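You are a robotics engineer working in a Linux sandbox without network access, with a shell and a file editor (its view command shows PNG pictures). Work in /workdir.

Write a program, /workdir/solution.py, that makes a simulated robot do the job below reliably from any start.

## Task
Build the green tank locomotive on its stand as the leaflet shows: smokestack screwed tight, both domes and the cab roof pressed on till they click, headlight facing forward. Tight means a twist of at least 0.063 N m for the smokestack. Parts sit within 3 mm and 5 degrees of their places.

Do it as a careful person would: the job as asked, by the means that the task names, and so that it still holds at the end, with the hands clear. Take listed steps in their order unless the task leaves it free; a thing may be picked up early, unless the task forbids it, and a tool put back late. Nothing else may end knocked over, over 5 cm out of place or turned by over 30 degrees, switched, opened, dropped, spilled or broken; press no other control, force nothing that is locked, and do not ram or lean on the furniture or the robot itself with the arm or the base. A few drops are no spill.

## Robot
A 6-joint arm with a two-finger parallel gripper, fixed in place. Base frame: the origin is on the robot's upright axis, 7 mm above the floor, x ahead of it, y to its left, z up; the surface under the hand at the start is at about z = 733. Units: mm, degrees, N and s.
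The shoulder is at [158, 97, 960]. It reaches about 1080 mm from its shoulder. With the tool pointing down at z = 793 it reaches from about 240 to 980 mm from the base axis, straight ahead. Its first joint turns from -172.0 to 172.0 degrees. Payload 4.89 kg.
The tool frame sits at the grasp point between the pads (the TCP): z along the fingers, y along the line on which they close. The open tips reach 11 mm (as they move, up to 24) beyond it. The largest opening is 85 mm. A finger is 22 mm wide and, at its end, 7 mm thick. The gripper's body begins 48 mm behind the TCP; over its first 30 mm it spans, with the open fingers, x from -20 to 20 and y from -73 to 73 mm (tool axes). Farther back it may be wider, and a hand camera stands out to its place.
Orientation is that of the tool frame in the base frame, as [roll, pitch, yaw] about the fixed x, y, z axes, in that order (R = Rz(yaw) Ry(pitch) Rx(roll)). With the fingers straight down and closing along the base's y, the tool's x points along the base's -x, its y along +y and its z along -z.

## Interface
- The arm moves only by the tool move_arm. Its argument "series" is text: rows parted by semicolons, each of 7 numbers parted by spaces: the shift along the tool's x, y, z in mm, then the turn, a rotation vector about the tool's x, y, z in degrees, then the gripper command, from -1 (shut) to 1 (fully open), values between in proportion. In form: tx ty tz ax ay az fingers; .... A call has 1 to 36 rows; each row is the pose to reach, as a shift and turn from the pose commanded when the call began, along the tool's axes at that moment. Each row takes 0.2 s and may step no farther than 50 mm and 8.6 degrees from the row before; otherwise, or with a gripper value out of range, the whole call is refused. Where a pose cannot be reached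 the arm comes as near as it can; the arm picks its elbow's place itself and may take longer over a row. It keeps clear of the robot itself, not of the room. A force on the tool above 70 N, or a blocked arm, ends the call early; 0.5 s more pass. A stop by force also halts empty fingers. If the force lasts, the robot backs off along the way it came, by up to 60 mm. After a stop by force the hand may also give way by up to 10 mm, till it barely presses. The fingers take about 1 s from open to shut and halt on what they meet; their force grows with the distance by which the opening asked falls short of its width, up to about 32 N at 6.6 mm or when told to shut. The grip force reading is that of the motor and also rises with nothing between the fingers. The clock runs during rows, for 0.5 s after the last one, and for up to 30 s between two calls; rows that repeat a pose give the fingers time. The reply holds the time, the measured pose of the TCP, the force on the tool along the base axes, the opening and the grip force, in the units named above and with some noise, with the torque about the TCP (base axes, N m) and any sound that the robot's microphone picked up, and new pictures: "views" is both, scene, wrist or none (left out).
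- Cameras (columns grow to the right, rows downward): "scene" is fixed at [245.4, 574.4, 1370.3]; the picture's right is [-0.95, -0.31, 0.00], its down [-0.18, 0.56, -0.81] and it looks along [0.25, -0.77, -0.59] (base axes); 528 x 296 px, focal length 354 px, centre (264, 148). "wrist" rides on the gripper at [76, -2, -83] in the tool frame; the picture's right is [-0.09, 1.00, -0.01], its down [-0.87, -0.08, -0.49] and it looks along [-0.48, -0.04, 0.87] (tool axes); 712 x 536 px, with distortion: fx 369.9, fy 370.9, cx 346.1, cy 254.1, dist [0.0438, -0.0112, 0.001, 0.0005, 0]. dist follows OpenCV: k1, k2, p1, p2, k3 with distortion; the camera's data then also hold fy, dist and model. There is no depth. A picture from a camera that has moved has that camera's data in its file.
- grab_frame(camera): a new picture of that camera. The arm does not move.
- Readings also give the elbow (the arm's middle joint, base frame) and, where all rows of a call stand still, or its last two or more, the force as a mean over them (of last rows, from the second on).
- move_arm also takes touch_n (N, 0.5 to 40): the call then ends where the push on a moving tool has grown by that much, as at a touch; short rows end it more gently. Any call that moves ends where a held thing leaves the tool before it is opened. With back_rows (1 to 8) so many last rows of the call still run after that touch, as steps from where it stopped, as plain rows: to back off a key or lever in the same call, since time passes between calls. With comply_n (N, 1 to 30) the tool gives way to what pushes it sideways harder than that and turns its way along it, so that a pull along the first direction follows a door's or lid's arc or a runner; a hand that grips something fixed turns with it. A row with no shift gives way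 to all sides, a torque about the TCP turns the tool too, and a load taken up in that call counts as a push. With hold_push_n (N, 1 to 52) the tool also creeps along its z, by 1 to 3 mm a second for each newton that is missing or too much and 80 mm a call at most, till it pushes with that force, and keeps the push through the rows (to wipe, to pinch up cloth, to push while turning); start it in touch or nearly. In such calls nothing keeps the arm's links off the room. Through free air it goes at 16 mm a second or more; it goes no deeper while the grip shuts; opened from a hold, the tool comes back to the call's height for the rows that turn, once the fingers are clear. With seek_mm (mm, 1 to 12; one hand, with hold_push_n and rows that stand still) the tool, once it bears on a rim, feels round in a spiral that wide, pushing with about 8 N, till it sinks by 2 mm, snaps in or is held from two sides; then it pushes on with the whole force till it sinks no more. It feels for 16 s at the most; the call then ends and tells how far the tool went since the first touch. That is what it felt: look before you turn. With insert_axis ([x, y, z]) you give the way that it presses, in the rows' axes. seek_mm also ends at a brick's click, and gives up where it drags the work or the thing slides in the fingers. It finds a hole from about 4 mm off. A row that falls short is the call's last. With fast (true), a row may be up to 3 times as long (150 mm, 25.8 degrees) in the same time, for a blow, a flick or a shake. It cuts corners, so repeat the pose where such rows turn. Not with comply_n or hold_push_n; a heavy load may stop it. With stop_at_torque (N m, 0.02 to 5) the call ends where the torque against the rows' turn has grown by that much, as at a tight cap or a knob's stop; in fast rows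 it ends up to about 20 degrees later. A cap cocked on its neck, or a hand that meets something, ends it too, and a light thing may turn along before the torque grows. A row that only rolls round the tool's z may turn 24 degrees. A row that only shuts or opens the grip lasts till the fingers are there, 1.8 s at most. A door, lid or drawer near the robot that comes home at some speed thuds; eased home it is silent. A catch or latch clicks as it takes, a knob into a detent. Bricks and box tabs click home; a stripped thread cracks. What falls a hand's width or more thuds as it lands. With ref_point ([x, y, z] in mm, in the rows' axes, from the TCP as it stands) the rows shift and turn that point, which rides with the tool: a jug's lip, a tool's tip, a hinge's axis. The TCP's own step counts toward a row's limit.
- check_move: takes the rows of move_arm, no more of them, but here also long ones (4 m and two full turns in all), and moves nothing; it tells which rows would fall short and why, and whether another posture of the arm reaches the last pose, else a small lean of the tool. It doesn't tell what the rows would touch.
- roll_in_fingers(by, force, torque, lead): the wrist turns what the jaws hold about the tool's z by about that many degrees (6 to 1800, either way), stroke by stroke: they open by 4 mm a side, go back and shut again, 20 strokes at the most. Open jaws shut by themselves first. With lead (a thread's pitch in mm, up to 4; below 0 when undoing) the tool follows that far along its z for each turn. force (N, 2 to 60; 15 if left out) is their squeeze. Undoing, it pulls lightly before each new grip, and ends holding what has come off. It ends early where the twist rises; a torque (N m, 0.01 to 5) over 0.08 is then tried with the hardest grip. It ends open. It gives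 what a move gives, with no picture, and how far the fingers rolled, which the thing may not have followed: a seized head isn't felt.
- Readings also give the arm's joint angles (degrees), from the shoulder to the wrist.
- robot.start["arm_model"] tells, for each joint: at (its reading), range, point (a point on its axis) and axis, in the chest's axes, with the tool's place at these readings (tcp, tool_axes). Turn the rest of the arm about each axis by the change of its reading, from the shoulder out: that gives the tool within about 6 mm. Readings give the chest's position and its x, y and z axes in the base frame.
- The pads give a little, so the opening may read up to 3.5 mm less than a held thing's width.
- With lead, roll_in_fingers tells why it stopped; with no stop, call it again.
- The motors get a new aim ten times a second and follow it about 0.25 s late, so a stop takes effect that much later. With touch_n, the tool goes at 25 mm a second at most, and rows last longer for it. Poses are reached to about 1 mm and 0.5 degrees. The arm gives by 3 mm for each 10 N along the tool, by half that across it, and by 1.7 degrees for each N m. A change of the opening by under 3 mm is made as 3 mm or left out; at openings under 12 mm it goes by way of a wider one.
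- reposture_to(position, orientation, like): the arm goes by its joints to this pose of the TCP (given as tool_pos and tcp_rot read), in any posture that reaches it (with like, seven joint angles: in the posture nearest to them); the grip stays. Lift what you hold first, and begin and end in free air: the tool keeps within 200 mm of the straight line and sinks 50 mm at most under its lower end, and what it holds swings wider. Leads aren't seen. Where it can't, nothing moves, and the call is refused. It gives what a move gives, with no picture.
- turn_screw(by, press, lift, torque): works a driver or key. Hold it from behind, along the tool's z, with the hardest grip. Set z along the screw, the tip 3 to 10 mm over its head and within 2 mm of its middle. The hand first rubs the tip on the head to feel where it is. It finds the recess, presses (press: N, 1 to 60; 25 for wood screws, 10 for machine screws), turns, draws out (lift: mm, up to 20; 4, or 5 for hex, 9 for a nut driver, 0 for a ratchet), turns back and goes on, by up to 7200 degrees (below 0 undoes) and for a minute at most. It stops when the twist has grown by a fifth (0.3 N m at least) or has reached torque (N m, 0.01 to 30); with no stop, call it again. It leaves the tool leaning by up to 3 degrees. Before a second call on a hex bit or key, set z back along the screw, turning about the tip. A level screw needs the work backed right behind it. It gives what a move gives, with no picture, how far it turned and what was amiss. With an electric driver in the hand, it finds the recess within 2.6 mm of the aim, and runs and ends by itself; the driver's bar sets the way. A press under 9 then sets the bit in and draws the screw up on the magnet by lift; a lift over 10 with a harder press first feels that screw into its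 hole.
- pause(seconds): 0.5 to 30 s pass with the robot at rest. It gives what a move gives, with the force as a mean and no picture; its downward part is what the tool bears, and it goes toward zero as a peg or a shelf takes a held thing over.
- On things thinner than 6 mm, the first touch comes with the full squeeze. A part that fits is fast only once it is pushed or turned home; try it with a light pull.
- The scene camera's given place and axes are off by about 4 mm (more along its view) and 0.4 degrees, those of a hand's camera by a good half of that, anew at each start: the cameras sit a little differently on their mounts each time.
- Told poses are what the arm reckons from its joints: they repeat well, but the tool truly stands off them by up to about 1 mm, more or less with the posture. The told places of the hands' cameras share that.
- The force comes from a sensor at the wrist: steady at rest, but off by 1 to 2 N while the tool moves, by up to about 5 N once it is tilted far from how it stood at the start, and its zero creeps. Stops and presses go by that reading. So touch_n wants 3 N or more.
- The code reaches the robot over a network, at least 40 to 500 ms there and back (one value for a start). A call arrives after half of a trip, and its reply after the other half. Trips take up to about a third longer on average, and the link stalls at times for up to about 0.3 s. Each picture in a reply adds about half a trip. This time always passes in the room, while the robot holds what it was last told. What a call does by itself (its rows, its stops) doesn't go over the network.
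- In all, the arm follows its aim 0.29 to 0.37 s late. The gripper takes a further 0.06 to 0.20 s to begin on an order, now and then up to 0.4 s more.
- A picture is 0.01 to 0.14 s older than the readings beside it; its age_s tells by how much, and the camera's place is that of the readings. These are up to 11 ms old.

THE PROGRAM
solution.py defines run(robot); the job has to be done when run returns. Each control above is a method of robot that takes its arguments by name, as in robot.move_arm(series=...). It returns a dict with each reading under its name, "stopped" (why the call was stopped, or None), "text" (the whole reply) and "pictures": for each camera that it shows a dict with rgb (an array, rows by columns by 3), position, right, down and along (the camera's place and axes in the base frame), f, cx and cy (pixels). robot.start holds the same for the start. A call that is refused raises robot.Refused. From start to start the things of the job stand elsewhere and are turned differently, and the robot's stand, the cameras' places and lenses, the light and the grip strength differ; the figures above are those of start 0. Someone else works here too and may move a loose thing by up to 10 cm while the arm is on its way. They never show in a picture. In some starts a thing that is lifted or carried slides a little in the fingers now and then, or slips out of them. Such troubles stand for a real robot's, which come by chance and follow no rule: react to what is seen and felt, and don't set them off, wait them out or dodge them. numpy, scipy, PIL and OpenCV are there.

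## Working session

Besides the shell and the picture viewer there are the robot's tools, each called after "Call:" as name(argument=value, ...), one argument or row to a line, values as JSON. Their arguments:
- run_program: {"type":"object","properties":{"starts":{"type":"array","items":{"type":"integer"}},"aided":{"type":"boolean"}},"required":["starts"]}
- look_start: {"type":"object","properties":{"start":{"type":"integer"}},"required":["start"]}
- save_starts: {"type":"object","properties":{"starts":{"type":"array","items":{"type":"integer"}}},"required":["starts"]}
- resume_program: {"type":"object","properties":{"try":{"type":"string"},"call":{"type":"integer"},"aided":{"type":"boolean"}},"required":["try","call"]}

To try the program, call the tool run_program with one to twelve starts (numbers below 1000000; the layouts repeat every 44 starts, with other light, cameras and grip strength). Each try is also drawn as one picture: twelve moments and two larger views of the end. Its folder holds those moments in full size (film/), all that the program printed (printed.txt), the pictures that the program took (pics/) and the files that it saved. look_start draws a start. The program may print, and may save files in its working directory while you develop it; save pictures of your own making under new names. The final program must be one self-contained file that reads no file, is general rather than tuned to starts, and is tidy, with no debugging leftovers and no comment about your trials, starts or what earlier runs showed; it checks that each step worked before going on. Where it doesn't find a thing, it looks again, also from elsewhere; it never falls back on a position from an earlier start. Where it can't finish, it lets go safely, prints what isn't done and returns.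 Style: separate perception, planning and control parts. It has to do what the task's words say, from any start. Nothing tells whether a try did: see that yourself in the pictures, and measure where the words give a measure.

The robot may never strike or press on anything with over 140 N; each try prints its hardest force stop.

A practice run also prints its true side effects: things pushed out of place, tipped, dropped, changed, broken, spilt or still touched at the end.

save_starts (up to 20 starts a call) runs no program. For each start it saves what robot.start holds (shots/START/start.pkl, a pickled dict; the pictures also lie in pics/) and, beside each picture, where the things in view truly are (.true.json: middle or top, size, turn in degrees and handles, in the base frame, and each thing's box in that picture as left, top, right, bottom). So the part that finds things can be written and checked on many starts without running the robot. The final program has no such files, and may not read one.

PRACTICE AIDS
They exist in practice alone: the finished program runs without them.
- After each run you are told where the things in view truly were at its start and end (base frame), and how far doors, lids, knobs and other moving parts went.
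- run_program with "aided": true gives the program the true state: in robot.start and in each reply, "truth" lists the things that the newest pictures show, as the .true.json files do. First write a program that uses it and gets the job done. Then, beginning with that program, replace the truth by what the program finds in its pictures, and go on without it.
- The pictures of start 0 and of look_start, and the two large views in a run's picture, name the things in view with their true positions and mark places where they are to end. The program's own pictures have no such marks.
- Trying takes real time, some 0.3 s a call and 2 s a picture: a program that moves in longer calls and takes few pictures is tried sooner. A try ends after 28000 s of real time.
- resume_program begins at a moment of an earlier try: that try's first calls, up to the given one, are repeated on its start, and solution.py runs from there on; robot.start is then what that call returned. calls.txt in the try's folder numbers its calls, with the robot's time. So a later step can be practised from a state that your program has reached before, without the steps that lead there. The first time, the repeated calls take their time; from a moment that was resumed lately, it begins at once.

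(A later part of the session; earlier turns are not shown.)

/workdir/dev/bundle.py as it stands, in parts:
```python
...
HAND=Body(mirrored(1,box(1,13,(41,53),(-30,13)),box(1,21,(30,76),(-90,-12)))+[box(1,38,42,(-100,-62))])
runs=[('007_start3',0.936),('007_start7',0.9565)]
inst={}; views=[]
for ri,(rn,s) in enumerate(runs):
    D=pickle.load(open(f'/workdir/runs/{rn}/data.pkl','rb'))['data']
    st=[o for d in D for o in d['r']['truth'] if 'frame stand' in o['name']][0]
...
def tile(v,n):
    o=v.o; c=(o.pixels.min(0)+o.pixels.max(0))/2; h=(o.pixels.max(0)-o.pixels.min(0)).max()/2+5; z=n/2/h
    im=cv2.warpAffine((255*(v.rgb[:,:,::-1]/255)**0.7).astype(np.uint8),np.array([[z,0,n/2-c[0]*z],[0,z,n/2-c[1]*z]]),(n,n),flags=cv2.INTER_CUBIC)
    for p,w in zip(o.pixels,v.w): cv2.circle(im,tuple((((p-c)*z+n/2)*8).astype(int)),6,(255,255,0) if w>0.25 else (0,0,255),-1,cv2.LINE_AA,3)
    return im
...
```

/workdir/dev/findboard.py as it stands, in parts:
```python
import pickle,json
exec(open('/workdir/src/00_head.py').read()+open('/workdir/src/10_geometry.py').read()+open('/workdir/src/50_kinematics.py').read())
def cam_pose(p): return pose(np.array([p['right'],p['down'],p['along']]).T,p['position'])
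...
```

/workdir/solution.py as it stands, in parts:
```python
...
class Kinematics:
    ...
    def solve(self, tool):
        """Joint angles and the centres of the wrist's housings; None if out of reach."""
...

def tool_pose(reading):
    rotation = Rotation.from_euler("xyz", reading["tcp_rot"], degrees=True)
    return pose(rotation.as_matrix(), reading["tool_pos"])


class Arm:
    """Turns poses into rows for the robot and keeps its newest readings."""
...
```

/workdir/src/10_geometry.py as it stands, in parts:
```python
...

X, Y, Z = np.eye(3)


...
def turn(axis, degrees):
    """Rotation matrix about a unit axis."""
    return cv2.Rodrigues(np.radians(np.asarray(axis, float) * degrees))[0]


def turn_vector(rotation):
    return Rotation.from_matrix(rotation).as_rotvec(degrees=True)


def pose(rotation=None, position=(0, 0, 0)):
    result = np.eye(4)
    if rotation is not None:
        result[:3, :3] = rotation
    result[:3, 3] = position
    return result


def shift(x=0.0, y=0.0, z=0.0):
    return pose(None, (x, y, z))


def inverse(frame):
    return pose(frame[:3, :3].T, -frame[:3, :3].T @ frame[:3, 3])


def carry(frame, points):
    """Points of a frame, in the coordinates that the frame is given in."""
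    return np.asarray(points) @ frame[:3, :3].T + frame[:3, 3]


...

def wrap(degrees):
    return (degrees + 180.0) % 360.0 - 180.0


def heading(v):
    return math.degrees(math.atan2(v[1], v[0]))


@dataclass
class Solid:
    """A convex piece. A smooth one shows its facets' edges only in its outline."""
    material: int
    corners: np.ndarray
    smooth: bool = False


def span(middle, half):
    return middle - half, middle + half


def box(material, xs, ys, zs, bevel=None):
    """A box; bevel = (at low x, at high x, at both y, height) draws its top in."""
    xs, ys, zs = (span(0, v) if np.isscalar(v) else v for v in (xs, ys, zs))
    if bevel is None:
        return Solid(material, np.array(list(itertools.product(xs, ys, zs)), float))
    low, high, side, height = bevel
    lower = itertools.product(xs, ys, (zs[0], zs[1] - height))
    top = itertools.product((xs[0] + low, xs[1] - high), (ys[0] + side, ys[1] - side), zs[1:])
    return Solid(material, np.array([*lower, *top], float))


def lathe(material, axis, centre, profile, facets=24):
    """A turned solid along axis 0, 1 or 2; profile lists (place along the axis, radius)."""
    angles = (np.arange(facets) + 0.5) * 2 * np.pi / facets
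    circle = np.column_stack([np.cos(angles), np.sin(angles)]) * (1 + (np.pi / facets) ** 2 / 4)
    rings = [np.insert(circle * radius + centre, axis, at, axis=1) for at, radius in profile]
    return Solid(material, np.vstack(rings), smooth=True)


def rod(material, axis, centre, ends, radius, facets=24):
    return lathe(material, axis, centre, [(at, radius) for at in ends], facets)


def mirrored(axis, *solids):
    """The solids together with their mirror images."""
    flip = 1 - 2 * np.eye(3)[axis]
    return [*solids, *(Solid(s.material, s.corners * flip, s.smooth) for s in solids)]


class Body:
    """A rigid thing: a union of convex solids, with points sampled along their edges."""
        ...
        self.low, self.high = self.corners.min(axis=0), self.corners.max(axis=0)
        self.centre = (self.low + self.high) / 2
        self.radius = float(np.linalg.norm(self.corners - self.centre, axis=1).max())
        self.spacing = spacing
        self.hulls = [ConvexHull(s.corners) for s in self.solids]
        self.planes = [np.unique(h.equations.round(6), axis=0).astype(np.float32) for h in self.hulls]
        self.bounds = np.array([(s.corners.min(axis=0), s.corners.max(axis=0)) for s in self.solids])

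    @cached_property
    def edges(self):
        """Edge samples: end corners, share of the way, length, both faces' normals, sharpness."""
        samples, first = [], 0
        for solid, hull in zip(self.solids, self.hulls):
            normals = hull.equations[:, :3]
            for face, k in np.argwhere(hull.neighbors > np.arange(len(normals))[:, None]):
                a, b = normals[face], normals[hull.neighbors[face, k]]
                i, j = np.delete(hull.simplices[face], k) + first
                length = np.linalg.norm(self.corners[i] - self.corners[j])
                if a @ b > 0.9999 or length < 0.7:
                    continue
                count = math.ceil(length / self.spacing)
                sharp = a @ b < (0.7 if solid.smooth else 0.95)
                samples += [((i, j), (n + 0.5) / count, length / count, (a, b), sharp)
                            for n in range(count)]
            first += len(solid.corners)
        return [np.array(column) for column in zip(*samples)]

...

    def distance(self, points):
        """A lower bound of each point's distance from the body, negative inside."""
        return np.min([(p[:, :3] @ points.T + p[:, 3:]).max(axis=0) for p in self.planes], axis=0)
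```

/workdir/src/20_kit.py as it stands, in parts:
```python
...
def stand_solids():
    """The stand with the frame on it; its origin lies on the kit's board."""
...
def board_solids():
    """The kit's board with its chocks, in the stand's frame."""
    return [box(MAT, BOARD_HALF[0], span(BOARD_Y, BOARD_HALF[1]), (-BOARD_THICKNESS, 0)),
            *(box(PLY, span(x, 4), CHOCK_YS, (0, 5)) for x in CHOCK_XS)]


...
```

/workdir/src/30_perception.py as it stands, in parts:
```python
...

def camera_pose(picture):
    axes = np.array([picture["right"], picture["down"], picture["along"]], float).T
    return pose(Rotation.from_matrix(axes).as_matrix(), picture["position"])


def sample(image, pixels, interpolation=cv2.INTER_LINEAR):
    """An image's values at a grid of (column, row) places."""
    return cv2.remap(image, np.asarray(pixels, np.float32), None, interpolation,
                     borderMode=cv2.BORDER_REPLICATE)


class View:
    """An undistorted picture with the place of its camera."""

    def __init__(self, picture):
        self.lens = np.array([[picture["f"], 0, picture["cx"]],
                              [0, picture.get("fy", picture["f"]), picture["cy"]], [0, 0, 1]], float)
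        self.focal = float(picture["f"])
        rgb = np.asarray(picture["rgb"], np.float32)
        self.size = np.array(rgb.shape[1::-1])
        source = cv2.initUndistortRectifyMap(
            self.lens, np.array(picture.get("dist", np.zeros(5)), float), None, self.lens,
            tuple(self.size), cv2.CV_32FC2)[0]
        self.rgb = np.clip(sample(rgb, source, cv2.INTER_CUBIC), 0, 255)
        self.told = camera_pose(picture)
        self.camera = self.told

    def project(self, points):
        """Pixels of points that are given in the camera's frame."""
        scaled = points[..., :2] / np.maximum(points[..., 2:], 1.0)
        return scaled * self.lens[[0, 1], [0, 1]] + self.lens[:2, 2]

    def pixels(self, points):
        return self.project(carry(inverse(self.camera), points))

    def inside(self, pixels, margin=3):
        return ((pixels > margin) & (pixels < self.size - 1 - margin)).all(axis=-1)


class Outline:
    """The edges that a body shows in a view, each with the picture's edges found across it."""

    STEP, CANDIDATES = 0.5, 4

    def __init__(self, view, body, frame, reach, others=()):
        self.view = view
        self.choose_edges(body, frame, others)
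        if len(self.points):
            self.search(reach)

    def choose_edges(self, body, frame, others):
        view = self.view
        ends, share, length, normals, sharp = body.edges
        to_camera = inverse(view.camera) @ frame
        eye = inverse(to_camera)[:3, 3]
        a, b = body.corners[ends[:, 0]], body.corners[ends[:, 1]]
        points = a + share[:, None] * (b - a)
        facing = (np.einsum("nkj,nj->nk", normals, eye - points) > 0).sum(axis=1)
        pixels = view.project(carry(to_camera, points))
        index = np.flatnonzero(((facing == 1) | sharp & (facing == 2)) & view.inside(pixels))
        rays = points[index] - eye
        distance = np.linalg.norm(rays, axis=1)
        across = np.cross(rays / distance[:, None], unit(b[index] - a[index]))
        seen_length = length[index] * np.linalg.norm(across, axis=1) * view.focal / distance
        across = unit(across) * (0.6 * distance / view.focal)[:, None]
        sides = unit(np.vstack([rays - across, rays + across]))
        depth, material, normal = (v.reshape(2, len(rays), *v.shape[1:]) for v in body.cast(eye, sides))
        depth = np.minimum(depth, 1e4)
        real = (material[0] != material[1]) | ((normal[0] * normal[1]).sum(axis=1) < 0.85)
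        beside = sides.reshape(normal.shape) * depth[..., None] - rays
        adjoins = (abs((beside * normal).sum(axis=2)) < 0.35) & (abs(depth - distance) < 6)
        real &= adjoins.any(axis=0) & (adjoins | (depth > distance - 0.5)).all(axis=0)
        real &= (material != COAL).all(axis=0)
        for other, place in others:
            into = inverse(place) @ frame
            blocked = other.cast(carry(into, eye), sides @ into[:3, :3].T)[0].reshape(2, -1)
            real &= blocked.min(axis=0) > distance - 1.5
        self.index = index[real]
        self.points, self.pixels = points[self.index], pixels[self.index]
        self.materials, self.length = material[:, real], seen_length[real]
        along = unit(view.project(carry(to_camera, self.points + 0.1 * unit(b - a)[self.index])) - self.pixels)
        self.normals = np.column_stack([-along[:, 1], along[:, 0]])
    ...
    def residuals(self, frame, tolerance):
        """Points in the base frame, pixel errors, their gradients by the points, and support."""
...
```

```bash
cd /workdir && python - <<'E'
import re
p='src/10_geometry.py'; s=open(p).read()
s=s.replace('''def inverse(frame):''','''def turned(axis, degrees):
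    return pose(turn(axis, degrees))


def inverse(frame):''')
s=s.replace('''X, Y, Z = np.eye(3)
''','''X, Y, Z = AXES = np.eye(3)
''')
s=s.replace("flip = 1 - 2 * np.eye(3)[axis]","flip = 1 - 2 * AXES[axis]")
s=s.replace('''def wrap(degrees):''','''def nudged(frame, step, pivot):
    """A pose after a step: a shift, and a turn (radians) about a pivot."""
    rotation = cv2.Rodrigues(np.asarray(step[3:], float))[0]
    return pose(rotation @ frame[:3, :3], pivot + step[:3] + rotation @ (frame[:3, 3] - pivot))


def step_between(a, b, point=(0, 0, 0)):
    """The step that takes pose a to pose b, with one of their own points as the pivot."""
    return np.append(carry(b, point) - carry(a, point), np.radians(turn_vector(b[:3, :3] @ a[:3, :3].T)))


def grid(xs, ys, z):
    """Level points, in rows along x."""
    return np.stack([*np.meshgrid(xs, ys), np.full((len(ys), len(xs)), z)], axis=-1)


def ramp(value, zero, one):
    return np.clip((value - zero) / (one - zero), 0, 1)


def wrap(degrees):''')
s=s.replace('''    def distance(self, points):
        """A lower bound of each point's distance from the body, negative inside."""
        return np.min([(p[:, :3] @ points.T + p[:, 3:]).max(axis=0) for p in self.planes], axis=0)
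''','''    @cached_property
    def wire(self):
        """A thin set of points along all edges, for collision checks."""
        ends, share = self.edges[:2]
        points = self.corners[ends[:, 0]] * (1 - share[:, None]) + self.corners[ends[:, 1]] * share[:, None]
        return points[np.unique(np.floor(points / self.spacing), axis=0, return_index=True)[1]]

    def distance(self, points):
        """A lower bound of each point's distance from the body, negative inside."""
        return np.min([(p[:, :3] @ points.T + p[:, 3:]).max(axis=0) for p in self.planes], axis=0)
''')
open(p,'w').write(s)
E
cat > src/25_hand.py <<'E'
# ======================================================================================
# The hand's shape, in the tool's frame
# ======================================================================================

FULL_OPENING = 85.0
PAD_HALF = 11.0
DOWN = np.diag([-1.0, 1.0, -1.0])


def tip_reach(opening):
    """How far the fingertips stand beyond the TCP; they swing forward as they close."""
    return math.sqrt(57.5 ** 2 - (opening / 2 - 5.7) ** 2) - 33.0


def hand_boxes(opening):
    """Low and high corners of boxes round the hand's half at y > 0, from the fingertip back."""
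    y, tip = opening / 2, tip_reach(opening)
    return np.array([
        [(-PAD_HALF, y, tip - 38), (PAD_HALF, y + 8, tip)],
        [(-PAD_HALF, y, tip - 38), (PAD_HALF, y + 14, tip - 10)],
        [(-14, y + 6, tip - 45), (14, y + 24, tip - 25)],
        [(-20, y + 1, -64), (20, y + 32, tip - 38)],
        [(-20, max(0, y - 12), -64), (20, y + 32, tip - 48)],
        [(-20, 0, -96), (20, max(68, y + 32), -52)],
        [(-38, 0, -96), (38, 44, -76)],
        [(-44, 0, -230), (44, 44, -96)],
        [(38, 0, -135), (108, 34, -58)]])


def hand_body(opening):
    """As much of the hand as its own camera sees."""
    solids = [box(BLACK, *zip(low - 0.4, high + 0.4)) for low, high in hand_boxes(opening)[:-2]]
    return Body(mirrored(1, *solids))
E
python - <<'E'
p='/workdir/src/30_perception.py'; s=open(p).read()
s=s.replace('''def camera_pose(picture):''','''def tool_pose(reading):
    rotation = Rotation.from_euler("xyz", reading["tcp_rot"], degrees=True)
    return pose(rotation.as_matrix(), reading["tool_pos"])


def camera_pose(picture):''')
s=s.replace('''    """An undistorted picture with the place of its camera."""

    def __init__(self, picture):
''','''    """An undistorted picture, with the places of its camera and of the hand before it."""

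    def __init__(self, reading, camera="wrist", correction=np.eye(4)):
        picture = reading["pictures"][camera]
''')
s=s.replace('''        self.rgb = np.clip(sample(rgb, source, cv2.INTER_CUBIC), 0, 255)
        self.told = camera_pose(picture)
        self.camera = self.told
''','''        self.rgb = np.clip(sample(rgb, source, cv2.INTER_CUBIC), 0, 255)
        self.told = camera_pose(picture)
        self.camera = self.told @ correction
        self.tool = tool_pose(reading)
        self.hand = [(hand_body(reading["width"]), self.tool)] if camera == "wrist" else []
        self.filled = self.inside(source, 1)
        self.free = self.filled & ~self.cover(self.hand, 3)
''')
s=s.replace('''        return ((pixels > margin) & (pixels < self.size - 1 - margin)).all(axis=-1)
''','''        return ((pixels > margin) & (pixels < self.size - 1 - margin)).all(axis=-1)

    def read(self, image, points):
        """What an image of this view shows at a grid of points; nothing outside the picture."""
        return cv2.remap(np.asarray(image, np.float32), self.pixels(points).astype(np.float32), None,
                         cv2.INTER_LINEAR, borderMode=cv2.BORDER_CONSTANT)

    def cover(self, placed, grow=0):
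        """The pixels that some (body, frame) pairs hide."""
        mask = np.zeros(self.rgb.shape[:2], np.uint8)
        for body, frame in placed:
            to_camera = inverse(self.camera) @ frame
            for solid in body.solids:
                corners = carry(to_camera, solid.corners)
                if corners[:, 2].max() > 1:
                    hull = cv2.convexHull(np.round(self.project(corners) * 4).astype(np.int32))
                    cv2.fillConvexPoly(mask, hull, 1, cv2.LINE_8, 2)
        return cv2.dilate(mask, np.ones((2 * grow + 1,) * 2, np.uint8)) > 0

    @cached_property
    def smooth(self):
        return cv2.GaussianBlur(self.rgb, (0, 0), 0.8)

    @cached_property
    def brightness(self):
        return self.smooth.mean(axis=2)

    @cached_property
    def warmth(self):
        """High on wood, near zero on the mat and on paper."""
        return np.log(self.smooth[..., :2].mean(axis=2) + 5) - np.log(self.smooth[..., 2] + 5)
''')
s=s.replace("for other, place in others:","for other, place in (*view.hand, *others):")
s=s.replace("& view.inside(pixels))","& view.inside(pixels))\n        index = index[view.filled[tuple(pixels[index, ::-1].T.astype(int))]]")
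s+='''

@dataclass
class Belief:
    """Where a body should be: a pose, and its spread (mm and degrees) along some axes."""
    frame: np.ndarray
    spread: tuple = (6, 6, 6, 12, 12, 12)
    axes: np.ndarray = field(default_factory=lambda: AXES)

    def stiffness(self):
        weights = np.kron(np.eye(2), self.axes) / np.append(self.spread[:3], np.radians(self.spread[3:]))
        return weights @ weights.T


def outlines(body, frame, views, reach, others=()):
    """A body's outline in each view that shows it, searched within reach (mm), and that in pixels."""
    for view in views:
        distance = np.linalg.norm(carry(frame, body.centre) - view.camera[:3, 3])
        pixels = float(np.clip(reach * view.focal / distance, 2, 20))
        outline = Outline(view, body, frame, pixels, others)
        if len(outline.points) > 3:
            yield outline, pixels


def edge_weights(outline, support, tolerance):
    return support * outline.length / (5 * tolerance ** 2)


def fit_edges(body, belief, views, reaches, others=(), frame=None):
    """The pose at which a body's edges lie best on those in the pictures, coarse to fine."""
    frame = belief.frame if frame is None else frame
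    stiffness = belief.stiffness()
    for reach in reaches:
        found = list(outlines(body, frame, views, reach, others))
        for narrowing in (0.5, 0.4, 0.33):
            pivot = carry(frame, body.centre)
            normal, pull = stiffness.copy(), stiffness @ step_between(belief.frame, frame, body.centre)
            for outline, pixels in found:
                points, errors, gradient, support = outline.residuals(frame, narrowing * pixels)
                jacobian = np.hstack([gradient, np.cross(points - pivot, gradient)])
                weighted = jacobian.T * edge_weights(outline, support, narrowing * pixels)
                normal += weighted @ jacobian
                pull += weighted @ errors
            frame = nudged(frame, -np.linalg.solve(normal, pull), pivot)
    return frame


def edge_support(body, frame, views, others=()):
    """The share of a body's edges that the pictures bear out, and their length in pixels."""
    borne = length = 0.0
    for outline, pixels in outlines(body, frame, views, 1.2, others):
        borne += outline.residuals(frame, max(0.9, 0.35 * pixels))[3] @ outline.length
        length += outline.length.sum()
    return borne / max(length, 20.0), length
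'''
open(p,'w').write(s)
E
cat > src/35_site.py <<'E'
# ======================================================================================
# Perception: the workplace, from the board down to the stand and the leaflet
# ======================================================================================

NOMINAL_SURFACE = 748.0


@dataclass(eq=False)
class Thing:
    """Something in the room. slack is how much farther the hand keeps from it."""
    body: Body
    frame: np.ndarray
    kind: Kind = None
    slack: float = 0.0
    merit: float = 0.0

    @property
    def centre(self):
        return carry(self.frame, self.body.centre)

    @property
    def corners(self):
        return carry(self.frame, self.body.corners)


def placed(things):
    return [(thing.body, thing.frame) for thing in things]


class Site:
    """All that is known of the workplace."""

    def __init__(self, frame, scale, leaflet):
        self.scale = scale
        self.stand = Thing(Body(stand_solids(), scale), frame)
        self.board = Thing(Body(board_solids(), scale, spacing=4), frame)
        self.leaflet = leaflet
        self.table = frame[2, 3] - BOARD_THICKNESS * scale
        self.bodies = {kind: Body(kind.solids, scale, 2.5 if kind in LARGEST_FIRST[:3] else 1.5)
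                       for kind in LARGEST_FIRST}
        self.built = {}
        self.loose = []

    @property
    def model(self):
        """The stand and all that is built on it."""
        return [self.stand, *self.built.values()]

    @property
    def things(self):
        return [self.board, self.leaflet, *self.model, *self.loose]

    def on_board(self, points):
        """Points in the stand's frame at nominal size, and how far inside the board's edge they lie."""
        local = carry(inverse(self.stand.frame), points) / self.scale
        return local, np.minimum(BOARD_HALF[0] - abs(local[..., 0]),
                                 BOARD_HALF[1] - abs(local[..., 1] - BOARD_Y))

    def ground(self, points):
        return np.where(self.on_board(points)[1] > 0, self.stand.frame[2, 3], self.table)

    def host(self, seat):
        return next(thing for thing in self.model if thing.kind is seat.host)

    def place(self, seat):
        return self.host(seat).frame @ shift(*np.multiply(seat.place, self.scale))


def match_rectangle(picture, cell, half, ring, headings, allowed=True):
    """Where a top view is highest inside a rectangle against a ring round it: score, index, heading."""
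    count = math.ceil((math.hypot(*half) + ring) / cell)
    plane = grid(*[np.arange(-count, count + 1) * cell] * 2, 0)
    matches = []
    for angle in headings:
        outside = (abs(plane @ turn(Z, angle))[..., :2] - half).max(axis=2)
        inner, outer = outside < 0, (outside >= 0) & (outside < ring)
        kernel = (inner / inner.sum() - outer / outer.sum()).astype(np.float32)
        score = cv2.filter2D(picture.astype(np.float32), -1, kernel, borderType=cv2.BORDER_CONSTANT)
        score = np.where(allowed, score, -np.inf)
        matches.append((score.max(), np.unravel_index(score.argmax(), score.shape), angle))
    return max(matches, key=lambda match: match[0])


def find_board(views):
    """The rough pose of the pale board on the wooden table, with y toward the robot; or None."""
    cell = 6.0
    plane = grid(np.arange(-350, 1300, cell), np.arange(-1200, 1200, cell), NOMINAL_SURFACE)
    wood = mat = np.zeros(plane.shape[:2])
    for view in views:
        warm, light = view.read(ramp(view.warmth, 0.25, 0.4), plane), view.read(view.brightness, plane)
        cool = view.read(ramp(view.warmth, 0.25, 0.1), plane)
        warm *= light > 40
        level = np.median(light[warm > 0.5]) if (warm > 0.5).any() else 100.0
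        wood, mat = np.maximum(wood, warm), np.maximum(mat, cool * ramp(light / level, 0.6, 0.9))
    score, index, angle = match_rectangle(mat - wood, cell, np.multiply(BOARD_HALF, 0.96), 45,
                                          np.arange(0, 180, 2.0))
    if score < 0.45:
        return None
    board = pose(turn(Z, angle), plane[index])
    return board @ turned(Z, 180) if board[:2, 1] @ board[:2, 3] > 0 else board


def calibrate(frame, scale, views, reaches):
    """Fit the stand's pose and size together with the error in the hand camera's given place."""
    correction, nominal = np.eye(4), scale
    spread = np.concatenate([(30, 30, 30), np.radians((0.1, 0.1, 10)), (3, 3, 3), np.radians((0.3,) * 3), [0.04]])
    for reach in reaches:
        body = Body(stand_solids(), scale)
        drift = np.concatenate([np.zeros(3), np.cross(Z, frame[:3, 2]), step_between(np.eye(4), correction),
                                [scale / nominal - 1]])
        normal, pull = np.diag(spread ** -2), drift / spread ** 2
        for outline, pixels in outlines(body, frame, views, reach):
            points, errors, gradient, support = outline.residuals(frame, 0.4 * pixels)
            camera, arms = outline.view.camera, points - frame[:3, 3]
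            seen = gradient @ camera[:3, :3]
            jacobian = np.column_stack([gradient, np.cross(arms, gradient), -seen,
                                        -np.cross(carry(inverse(camera), points), seen),
                                        (arms * gradient).sum(axis=1)])
            weighted = jacobian.T * edge_weights(outline, support, 0.4 * pixels)
            normal += weighted @ jacobian
            pull += weighted @ errors
        step = -np.linalg.solve(normal, pull)
        frame, scale = nudged(frame, step[:6], frame[:3, 3]), scale * (1 + step[12])
        correction = correction @ nudged(np.eye(4), step[6:12], np.zeros(3))
        for view in views:
            view.camera = view.told @ correction
    return frame, scale, correction, edge_support(Body(stand_solids(), scale), frame, views)[0]


def find_stand(board, views):
    """The stand's pose and the kit's size, trying the stand on either side of the board; or None."""
    cell, scale = 3.0, 0.96
    plane = grid(np.arange(-210, 211, cell), np.arange(-150, 151, cell), 15)
    points, dark, seen = carry(board, plane), 0, 1e-3
    for view in views:
        light, free = view.read(view.brightness, points), view.read(view.free, points) > 0.99
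        if free.mean() > 0.1:
            dark, seen = dark + free * ramp(light / np.percentile(light[free], 75), 0.7, 0.5), seen + free
    found = []
    for side in (1, -1):
        near = np.linalg.norm(plane[..., :2] - (0, -side * BOARD_Y * scale), axis=2) < 50
        _, index, angle = match_rectangle(dark / seen, cell, (118 * scale, 38 * scale), 15,
                                          np.arange(-6, 6.1, 1.5), near)
        frame = board @ shift(*plane[index][:2]) @ turned(Z, angle + 90 - 90 * side)
        found.append(calibrate(frame, scale, views, (12, 10, 8, 8, 6, 5, 4, 3, 2, 2)))
        for view in views:
            view.camera = view.told
    frame, scale, _, support = max(found, key=lambda fit: fit[3])
    return (frame, scale) if support > 0.45 else None


def find_leaflet(board, table, views):
    """The leaflet that leans behind the board, told by its white margin against the wood; or None."""
    lean = turned(X, -LEAFLET_SLOPE)
    along, up = np.linspace(-200, 200, 21), np.linspace(-10, -80, 6)
    inside, outside = (np.vstack([grid(along, [-inset], 0)[0], *grid([inset - LEAFLET_HALF, LEAFLET_HALF - inset], up, 0)])
                       for inset in (4, -4))
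    inside, outside = carry(lean, inside), carry(lean, outside).clip(min=(-np.inf, -np.inf, 0))
    base = pose(board[:3, :3], (*board[:2, 3], table))
    feet = grid(np.arange(-200, 201, 5), np.arange(-320, -BOARD_HALF[1] + 5, 2.5), 0).reshape(-1, 1, 3)
    matches = []
    for angle in np.arange(-10, 10.1, 1.0):
        contrast, seen = 0, 1e-3
        for view in views:
            layers = np.dstack([view.warmth, view.brightness, view.free])
            a, b = (view.read(layers, carry(base, feet + side @ turn(Z, angle).T)) for side in (inside, outside))
            free = a[..., 2] * b[..., 2] > 0.99
            contrast += free * np.clip(b[..., 0] - a[..., 0], -0.25, 0.25) * 4 * (a[..., 1] > 0.6 * b[..., 1])
            seen += free
        score = (contrast / seen).mean(axis=1)
        matches.append((score.max(), base @ pose(turn(Z, angle), feet[score.argmax(), 0]) @ lean))
    score, frame = max(matches, key=lambda match: match[0])
    sheet = Body([box(PAPER, LEAFLET_HALF + 5, (-LEAFLET_HEIGHT, 0), (-40, 0))], spacing=8)
    return Thing(sheet, frame, slack=4, merit=score) if score > 0.25 else None
E
cat > dev/build.py <<'E'
"""python dev/build.py [extra.py ...]: concatenate src (and dev extras) into solution.py"""
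import glob,sys
def source(extras=()):
    return '\n\n'.join(open(f).read() for f in sorted(glob.glob('/workdir/src/*.py'))+list(extras))
if __name__=='__main__':
    s=source(sys.argv[1:]); compile(s,'solution.py','exec'); open('/workdir/solution.py','w').write(s); print(len(s.splitlines()),'lines')
E
cat > dev/env.py <<'E'
import os; os.environ['OMP_NUM_THREADS']=os.environ['OPENBLAS_NUM_THREADS']='1'
import glob,pickle,json,time,sys
for _f in sorted(glob.glob('/workdir/src/*.py')): exec(compile(open(_f).read(),_f,'exec'))
cv2.setNumThreads(1); np.set_printoptions(precision=2,suppress=True,linewidth=170)
NAMES={'red driving wheelset':WHEELSET,'can motor':MOTOR,'cylinder block':CYLINDERS,'running board':RUNNING_BOARD,'side tank':TANK,'green boiler':BOILER,'green cab':CAB,'coal bunker':BUNKER,'red headlight':HEADLIGHT,'cab roof':ROOF,'smokestack':STACK,'green sand dome':SAND_DOME,'brass steam dome':STEAM_DOME}
def draw(view,pairs,zoom=None,n=300,others=()):
    im=(255*(view.rgb[:,:,::-1]/255)**0.75).astype(np.uint8); A=np.array([[1.,0,0],[0,1,0]])
    if zoom is not None:
        p=view.pixels(carry(zoom[1],zoom[0].corners)); c=(p.min(0)+p.max(0))/2; z=n/((p.max(0)-p.min(0)).max()*1.25+16)
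        A=np.array([[z,0,n/2-c[0]*z],[0,z,n/2-c[1]*z]]); im=cv2.warpAffine(im,A,(n,n),flags=cv2.INTER_CUBIC)
    im=np.ascontiguousarray(im)
    for b,f in pairs:
        o=Outline(view,b,f,3,[q for q in others if q[1] is not f])
        if len(o.points):
            for p,w in zip(o.pixels@A[:,:2].T+A[:,2],o.residuals(f,1)[3]): cv2.circle(im,tuple((p*8).astype(int)),5,(255,255,0) if w>0.25 else (0,0,255),-1,cv2.LINE_AA,3)
    return im
def sheet(L,cols,name='a'):
    L=list(L)+[L[0]*0]*(-len(L)%cols); cv2.imwrite(f'/workdir/tmp/{name}.jpg',np.vstack([np.hstack(L[i:i+cols]) for i in range(0,len(L),cols)]))
E
cat > dev/t2.py <<'E'
from env import *
for rn in ('007_start3','007_start7'):
    D=pickle.load(open(f'/workdir/runs/{rn}/data.pkl','rb'))
    t=time.time(); B=find_board([View(D['start'],c) for c in('scene','wrist')]); print(B[:3,3],heading(B[:3,0]),time.time()-t)
    V=[View(d['r']) for d in D['data'] if d['name']=='survey']
    t=time.time(); F,s=find_stand(B,V); print(F[:3,3],heading(F[:3,0]),s,edge_support(Body(stand_solids(),s),F,V),time.time()-t)
    t=time.time(); L=find_leaflet(B,F[2,3]-9,V[4:]); print(carry(L.frame,[0,-148,0]),heading(L.frame[:3,0]),L.merit,time.time()-t)
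    print({str((o['centre'],o['yaw'])) for x in D['data'] for o in x['r']['truth'] if 'leaflet' in o['name'] or 'stand' in o['name']})
    S=[d['r'] for d in D['data'] if d['name']=='stand']
    for sel in ([0,3,4,6,9,len(S)-1],range(len(S))):
        W=[View(S[i]) for i in sel]
        t=time.time(); F2,s2,C,sup=calibrate(F,s,W,(7,6,5,4,3,2,1.5,1,1,1)); print(F2[:3,3],heading(F2[:3,0]),F2[:2,2]*57,s2,C[:3,3],turn_vector(C[:3,:3]),sup,time.time()-t)
    ims=[draw(v,[(Body(stand_solids(),s),F),(L.body,L.frame)]) for v in V[5:7]]
    ims[1][~V[6].free]//=2; ims[1][~V[6].free,0]+=60
    if rn[-1]=='3': all_=ims
sheet(all_+ims,2)
E
cd dev && python t2.py
```

```text
[ 550. -282.  748.] 54.0 0.6703431606292725Traceback (most recent call last):
  File "/workdir/dev/t2.py", line 6, in <module>
    t=time.time(); F,s=find_stand(B,V); print(F[:3,3],heading(F[:3,0]),s,edge_support(Body(stand_solids(),s),F,V),time.time()-t)
                   ^^^
TypeError: cannot unpack non-iterable NoneType object
```

```bash
cd /workdir/dev && cat > t3.py <<'E'
import env
from env import *
D=pickle.load(open(f'/workdir/runs/007_start3/data.pkl','rb'))
B=find_board([View(D['start'],c) for c in('scene','wrist')])
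V=[View(d['r']) for d in D['data'] if d['name']=='survey']
c0=env.calibrate; ims=[]
def cal(f,s,v,r):
    o=c0(f,s,v,r); print(f[:3,3],heading(f[:3,0]),o[0][:3,3],heading(o[0][:3,0]),o[1],o[2][:3,3],o[3])
    for i in (1,5): ims.append(draw(V[i],[(Body(stand_solids(),o[1]),o[0])])); ims[-1][~V[i].free,0]//=2
    return o
env.calibrate=cal
find_stand(B,V); sheet(ims,2)
E
python t3.py
```

```text
[ 585.51 -289.26  748.  ] 57.0 [ 586.94 -291.18  747.91] 57.11006095461359 0.9571003384346818 [-0.79 -0.38  0.11] 0.3448731916177831
[ 495.07 -260.63  748.  ] -120.00000000000001 [ 492.54 -264.33  749.04] -120.60306523572285 0.972285321532587 [-0.72  0.1  -0.38] 0.19562411228216167
```

View /workdir/tmp/a.jpg

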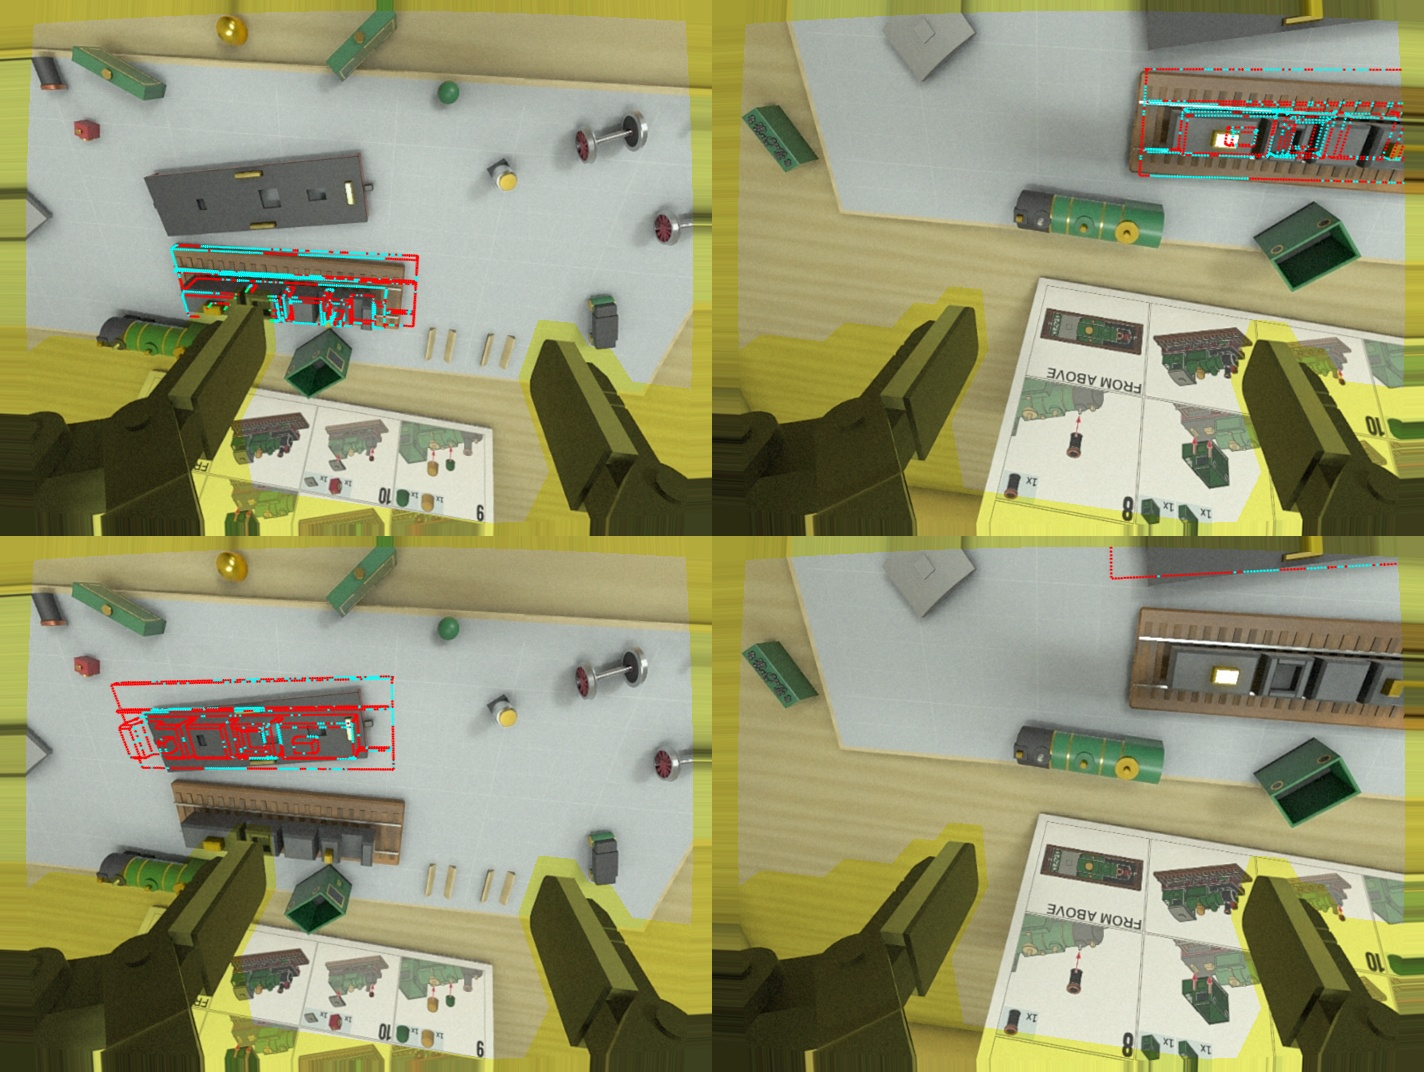

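```bash
cd /workdir && python - <<'E'
p='/workdir/src/35_site.py'; s=open(p).read()
i=s.index('def match_rectangle'); j=s.index('def calibrate'); k=s.index('def find_stand')
head=s[:i]; cal=s[j:k]
new1='''def find_board(views):
    """The rough pose of the pale board on the wooden table, with y toward the robot; or None."""
    cell = 6.0
    plane = grid(np.arange(-350, 1300, cell), np.arange(-1200, 1200, cell), NOMINAL_SURFACE)
    wood = mat = np.zeros(plane.shape[:2], np.float32)
    for view in views:
        woodiness, light = view.read(view.woodiness, plane), view.read(view.brightness, plane)
        level = np.median(light[woodiness > 0.5]) if (woodiness > 0.5).any() else 100.0
        wood, mat = np.maximum(wood, woodiness), np.maximum(mat, -woodiness * ramp(light / level, 0.6, 0.9))
    window, matches = grid(*[np.arange(-80, 81) * cell] * 2, 0), []
    for angle in np.arange(0, 180, 3.0):
        outside = (abs(window @ turn(Z, angle))[..., :2] - np.multiply(BOARD_HALF, NOMINAL_SCALE)).max(axis=2)
        inner, ring = outside < 0, (outside >= 0) & (outside < 45)
        score = cv2.filter2D(mat - wood, -1, inner / inner.sum() - ring / ring.sum(),
                             borderType=cv2.BORDER_CONSTANT)
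        matches.append((score.max(), pose(turn(Z, angle), plane.reshape(-1, 3)[score.argmax()])))
    score, board = max(matches, key=lambda match: match[0])
    if score < 0.45:
        return None
    return board @ turned(Z, 180) if board[:2, 1] @ board[:2, 3] > 0 else board


def border_contrast(views, inner, outer):
    """For each row of point pairs, the share that lies with inner off the wood and outer on it."""
    contrast, seen = 0, 0.5
    for view in views:
        a, b = view.read(view.woodiness, inner), view.read(view.woodiness, outer)
        both = a * b != 0
        contrast, seen = contrast + both * (b - a) / 2, seen + both
    return (contrast / seen).mean(axis=1)


def level_poses(frame, trials):
    """A frame shifted by each trial's x, y, z and turned about its own z by the fourth number."""
    return frame @ poses(trials[:, :3], trials[:, 3:4] * Z)


def fit_board(rough, views):
    """The board's pose and the kit's size, from the border between the mat and its wooden rim."""
    half = np.subtract(BOARD_HALF, BOARD_RIM)

    def border(out):
        xs, ys = (np.linspace(-0.95, 0.95, n) * h for n, h in zip((20, 10), half))
        return np.vstack([*grid(xs, span(0, half[1] + out), 0), *grid(span(0, half[0] + out), ys, 0)])

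    sides = [np.vstack([border(sign * out) for out in (1, 3, 9, 25)]) for sign in (-1, 1)]

    def score(trials):
        frames, scales = level_poses(rough, trials), NOMINAL_SCALE + trials[:, 4, None, None]
        return border_contrast(views, *(carry(frames, side * scales) for side in sides))

    best = climb(score, (15, 15, 8, 2, 0.03), rounds=18)[0]
    return level_poses(rough, best[None])[0], NOMINAL_SCALE + best[4]


'''
new2='''def find_stand(board, scale, views):
    """The stand's pose, trying the board both ways round; or None."""
    body = Body(stand_solids(), scale)
    guesses = [Belief(board @ turned(Z, angle) @ shift(y=-BOARD_Y * scale), (3, 3, 3, 0.1, 0.1, 1))
               for angle in (0, 180)]
    frames = [fit_edges(body, guess, views, (4, 3, 2)) for guess in guesses]
    supports = [edge_support(body, frame, views)[0] for frame in frames]
    return frames[np.argmax(supports)] if max(supports) > 0.45 else None


def find_leaflet(board, scale, views):
    """The leaflet that leans behind the board, told by its white margin against the wood; or None."""
    lean = turned(X, -LEAFLET_SLOPE)
    rough = board @ shift(y=-BOARD_HALF[1] - 45, z=-BOARD_THICKNESS * scale)

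    def border(out):
        points = np.vstack([*grid(np.linspace(-190, 190, 20), [out], 0),
                            *grid(span(0, LEAFLET_HALF + out), np.linspace(-10, -90, 8), 0)])
        return np.maximum(carry(lean, points), (-np.inf, -np.inf, 0))

    sides = [np.vstack([border(sign * out) for out in (2, 6, 18, 45)]) for sign in (-1, 1)]

    def score(trials):
        return border_contrast(views, *(carry(level_poses(rough, trials), side) for side in sides))

    best, contrast = climb(score, (60, 25, 0.01, 4), rounds=14, count=200)
    sheet = Body([box(PAPER, LEAFLET_HALF, (-LEAFLET_HEIGHT, 0), (-40, 0))], spacing=8)
    return Thing(sheet, level_poses(rough, best[None])[0] @ lean, slack=4, merit=contrast) if contrast > 0.2 else None
'''
head=head.replace("NOMINAL_SURFACE = 748.0","NOMINAL_SURFACE, NOMINAL_SCALE = 748.0, 0.96")
open(p,'w').write(head+new1+cal+new2)
p='/workdir/src/30_perception.py'; s=open(p).read()
i=s.index('    @cached_property\n    def warmth'); j=s.index('class Outline')
s=s[:i]+'''    @cached_property
    def woodiness(self):
        """1 on wood, -1 on the mat and on paper, 0 where it is dark or the hand is in the way."""
        warmth = np.log(self.smooth[..., :2].mean(axis=2) + 5) - np.log(self.smooth[..., 2] + 5)
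        return (2 * ramp(warmth, 0.1, 0.4) - 1) * (self.free & (self.brightness > 40))


'''+s[j:]
open(p,'w').write(s)
p='/workdir/src/10_geometry.py'; s=open(p).read()
s=s.replace('''def shift(x=0.0''','''def poses(positions, turn_vectors):
    result = np.tile(np.eye(4), (len(positions), 1, 1))
    result[:, :3, :3] = Rotation.from_rotvec(turn_vectors, degrees=True).as_matrix()
    result[:, :3, 3] = positions
    return result


def shift(x=0.0''')
s=s.replace('''    """Points of a frame, in the coordinates that the frame is given in."""
    return np.asarray(points) @ frame[:3, :3].T + frame[:3, 3]
''','''    """Points of a frame (or of each of several), in the coordinates that the frame is given in."""
    origin = frame[:3, 3] if frame.ndim == 2 else frame[:, None, :3, 3]
    return np.asarray(points) @ frame[..., :3, :3].swapaxes(-1, -2) + origin
''')
s=s.replace('''@dataclass
class Solid:''','''def climb(score, spread, rounds=10, count=100):
    """The numbers near zero that score best, and their score (the cross-entropy method)."""
    noise = np.random.default_rng(0).standard_normal((rounds, count, len(spread)))
    best = mean = np.zeros(len(spread))
    covariance = np.diag(np.square(spread))
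    for draws in noise:
        trials = np.vstack([best, mean + draws @ np.linalg.cholesky(covariance).T])
        scores = score(trials)
        elite = trials[np.argsort(-scores)[:count // 7]]
        covariance = 0.3 * covariance + 0.7 * (elite - mean).T @ (elite - mean) / len(elite)
        best, mean = elite[0], elite.mean(axis=0)
    return best, float(scores.max())


@dataclass
class Solid:''')
open(p,'w').write(s)
p='/workdir/dev/t2.py'; s=open(p).read()
s=s.replace("t=time.time(); F,s=find_stand(B,V)","t=time.time(); B,s=fit_board(B,V); print(B[:3,3],heading(B[:3,0]),s,time.time()-t)\n    t=time.time(); F=find_stand(B,s,V)").replace("find_leaflet(B,F[2,3]-9,V[4:])","find_leaflet(B,s,V)")
open(p,'w').write(s)
E
cd dev && python t2.py; cat > t3.py <<'E'
from env import *
for s in range(32):
    d=pickle.load(open(f'/workdir/shots/{s}/start.pkl','rb'))
    T=find_board([View(d,c) for c in('scene','wrist')])
    t=[o for c in('scene','wrist') for o in json.load(open(f'/workdir/shots/{s}/pics/000_{c}.true.json'))['things'] if 'kit' in o['name']]
    print(s,T is not None and [((T[:2,3]-o['centre'][:2]).tolist(),round(wrap(heading(T[:3,0])-o['yaw']-180))) for o in t[:1]],end='; ')
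E
python t3.py
```

```text
[ 550. -282.  748.] 54.0 0.44722843170166016
[ 548.28 -275.    742.65] 54.275494134804205 0.9342328516649762 0.37111806869506836
[ 585.91 -302.21  742.54] 54.266561659965575 0.9342328516649762 (np.float64(0.74413610221734), np.float64(12812.571801909862)) 0.3625621795654297
[ 787.55 -423.75  865.35] 49.69270762108785 0.6636136600829832 0.2120816707611084
{'([806.0, -440.0, 863.0], -130.0)', '([585.0, -302.0, 767.0], -126.0)'}
[ 585.86 -301.75  739.  ] 54.33621633427493 [-0.1   0.11] 0.9344337592686721 [-0.1  -1.55  2.95] [ 0.08  0.16 -0.  ] 0.7077766253459317 0.7327241897583008
[ 585.86 -301.71  739.17] 54.27281126799646 [-0.07  0.09] 0.9344191787308428 [ 0.   -1.25  2.83] [0.12 0.11 0.05] 0.7084237835933737 1.4206840991973877
[ 610. -264.  748.] 57.00000000000001 0.4141654968261719
[ 615.18 -265.93  745.51] 57.73207672579149 0.9543812076371722 0.3125016689300537
[ 655.41 -291.47  745.8 ] 57.70387684367893 0.9543812076371722 (np.float64(0.5855332057478848), np.float64(14147.818822929916)) 0.4017350673675537
[ 777.25 -468.26  868.02] 57.74729279865257 0.33460205616314476 0.1949937343597412
{'([798.0, -483.0, 866.0], -122.0)', '([654.0, -293.0, 770.0], -122.0)'}
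[ 654.81 -292.54  742.4 ] 57.99533094959903 [-0.1   0.08] 0.9539186722618657 [-0.16 -0.5   3.2 ] [ 0.17 -0.08 -0.49] 0.7108585741598027 0.7628428936004639
[ 654.83 -292.64  742.13] 57.87186286041356 [-0.09  0.07] 0.9556417055854333 [-0.12 -0.76  3.16] [ 0.12 -0.12 -0.37] 0.6977529288781826 1.457672357559204
0 []; 1 []; 2 []; 3 []; 4 [([18.0, 7.0], 1)]; 5 []; 6 []; 7 []; 8 []; 9 []; 10 [([0.0, 6.0], -1)]; 11 [([-7.0, -6.0], -1)]; 12 [([-4.0, 2.0], -2)]; 13 []; 14 []; 15 []; 16 []; 17 []; 18 []; 19 []; 20 []; 21 []; 22 []; 23 []; 24 []; 25 []; 26 [([-5.0, -15.0], 1)]; 27 [([12.0, -3.0], 1)]; 28 [([1.0, -1.0], -1)]; 29 []; 30 []; 31 []; 
```

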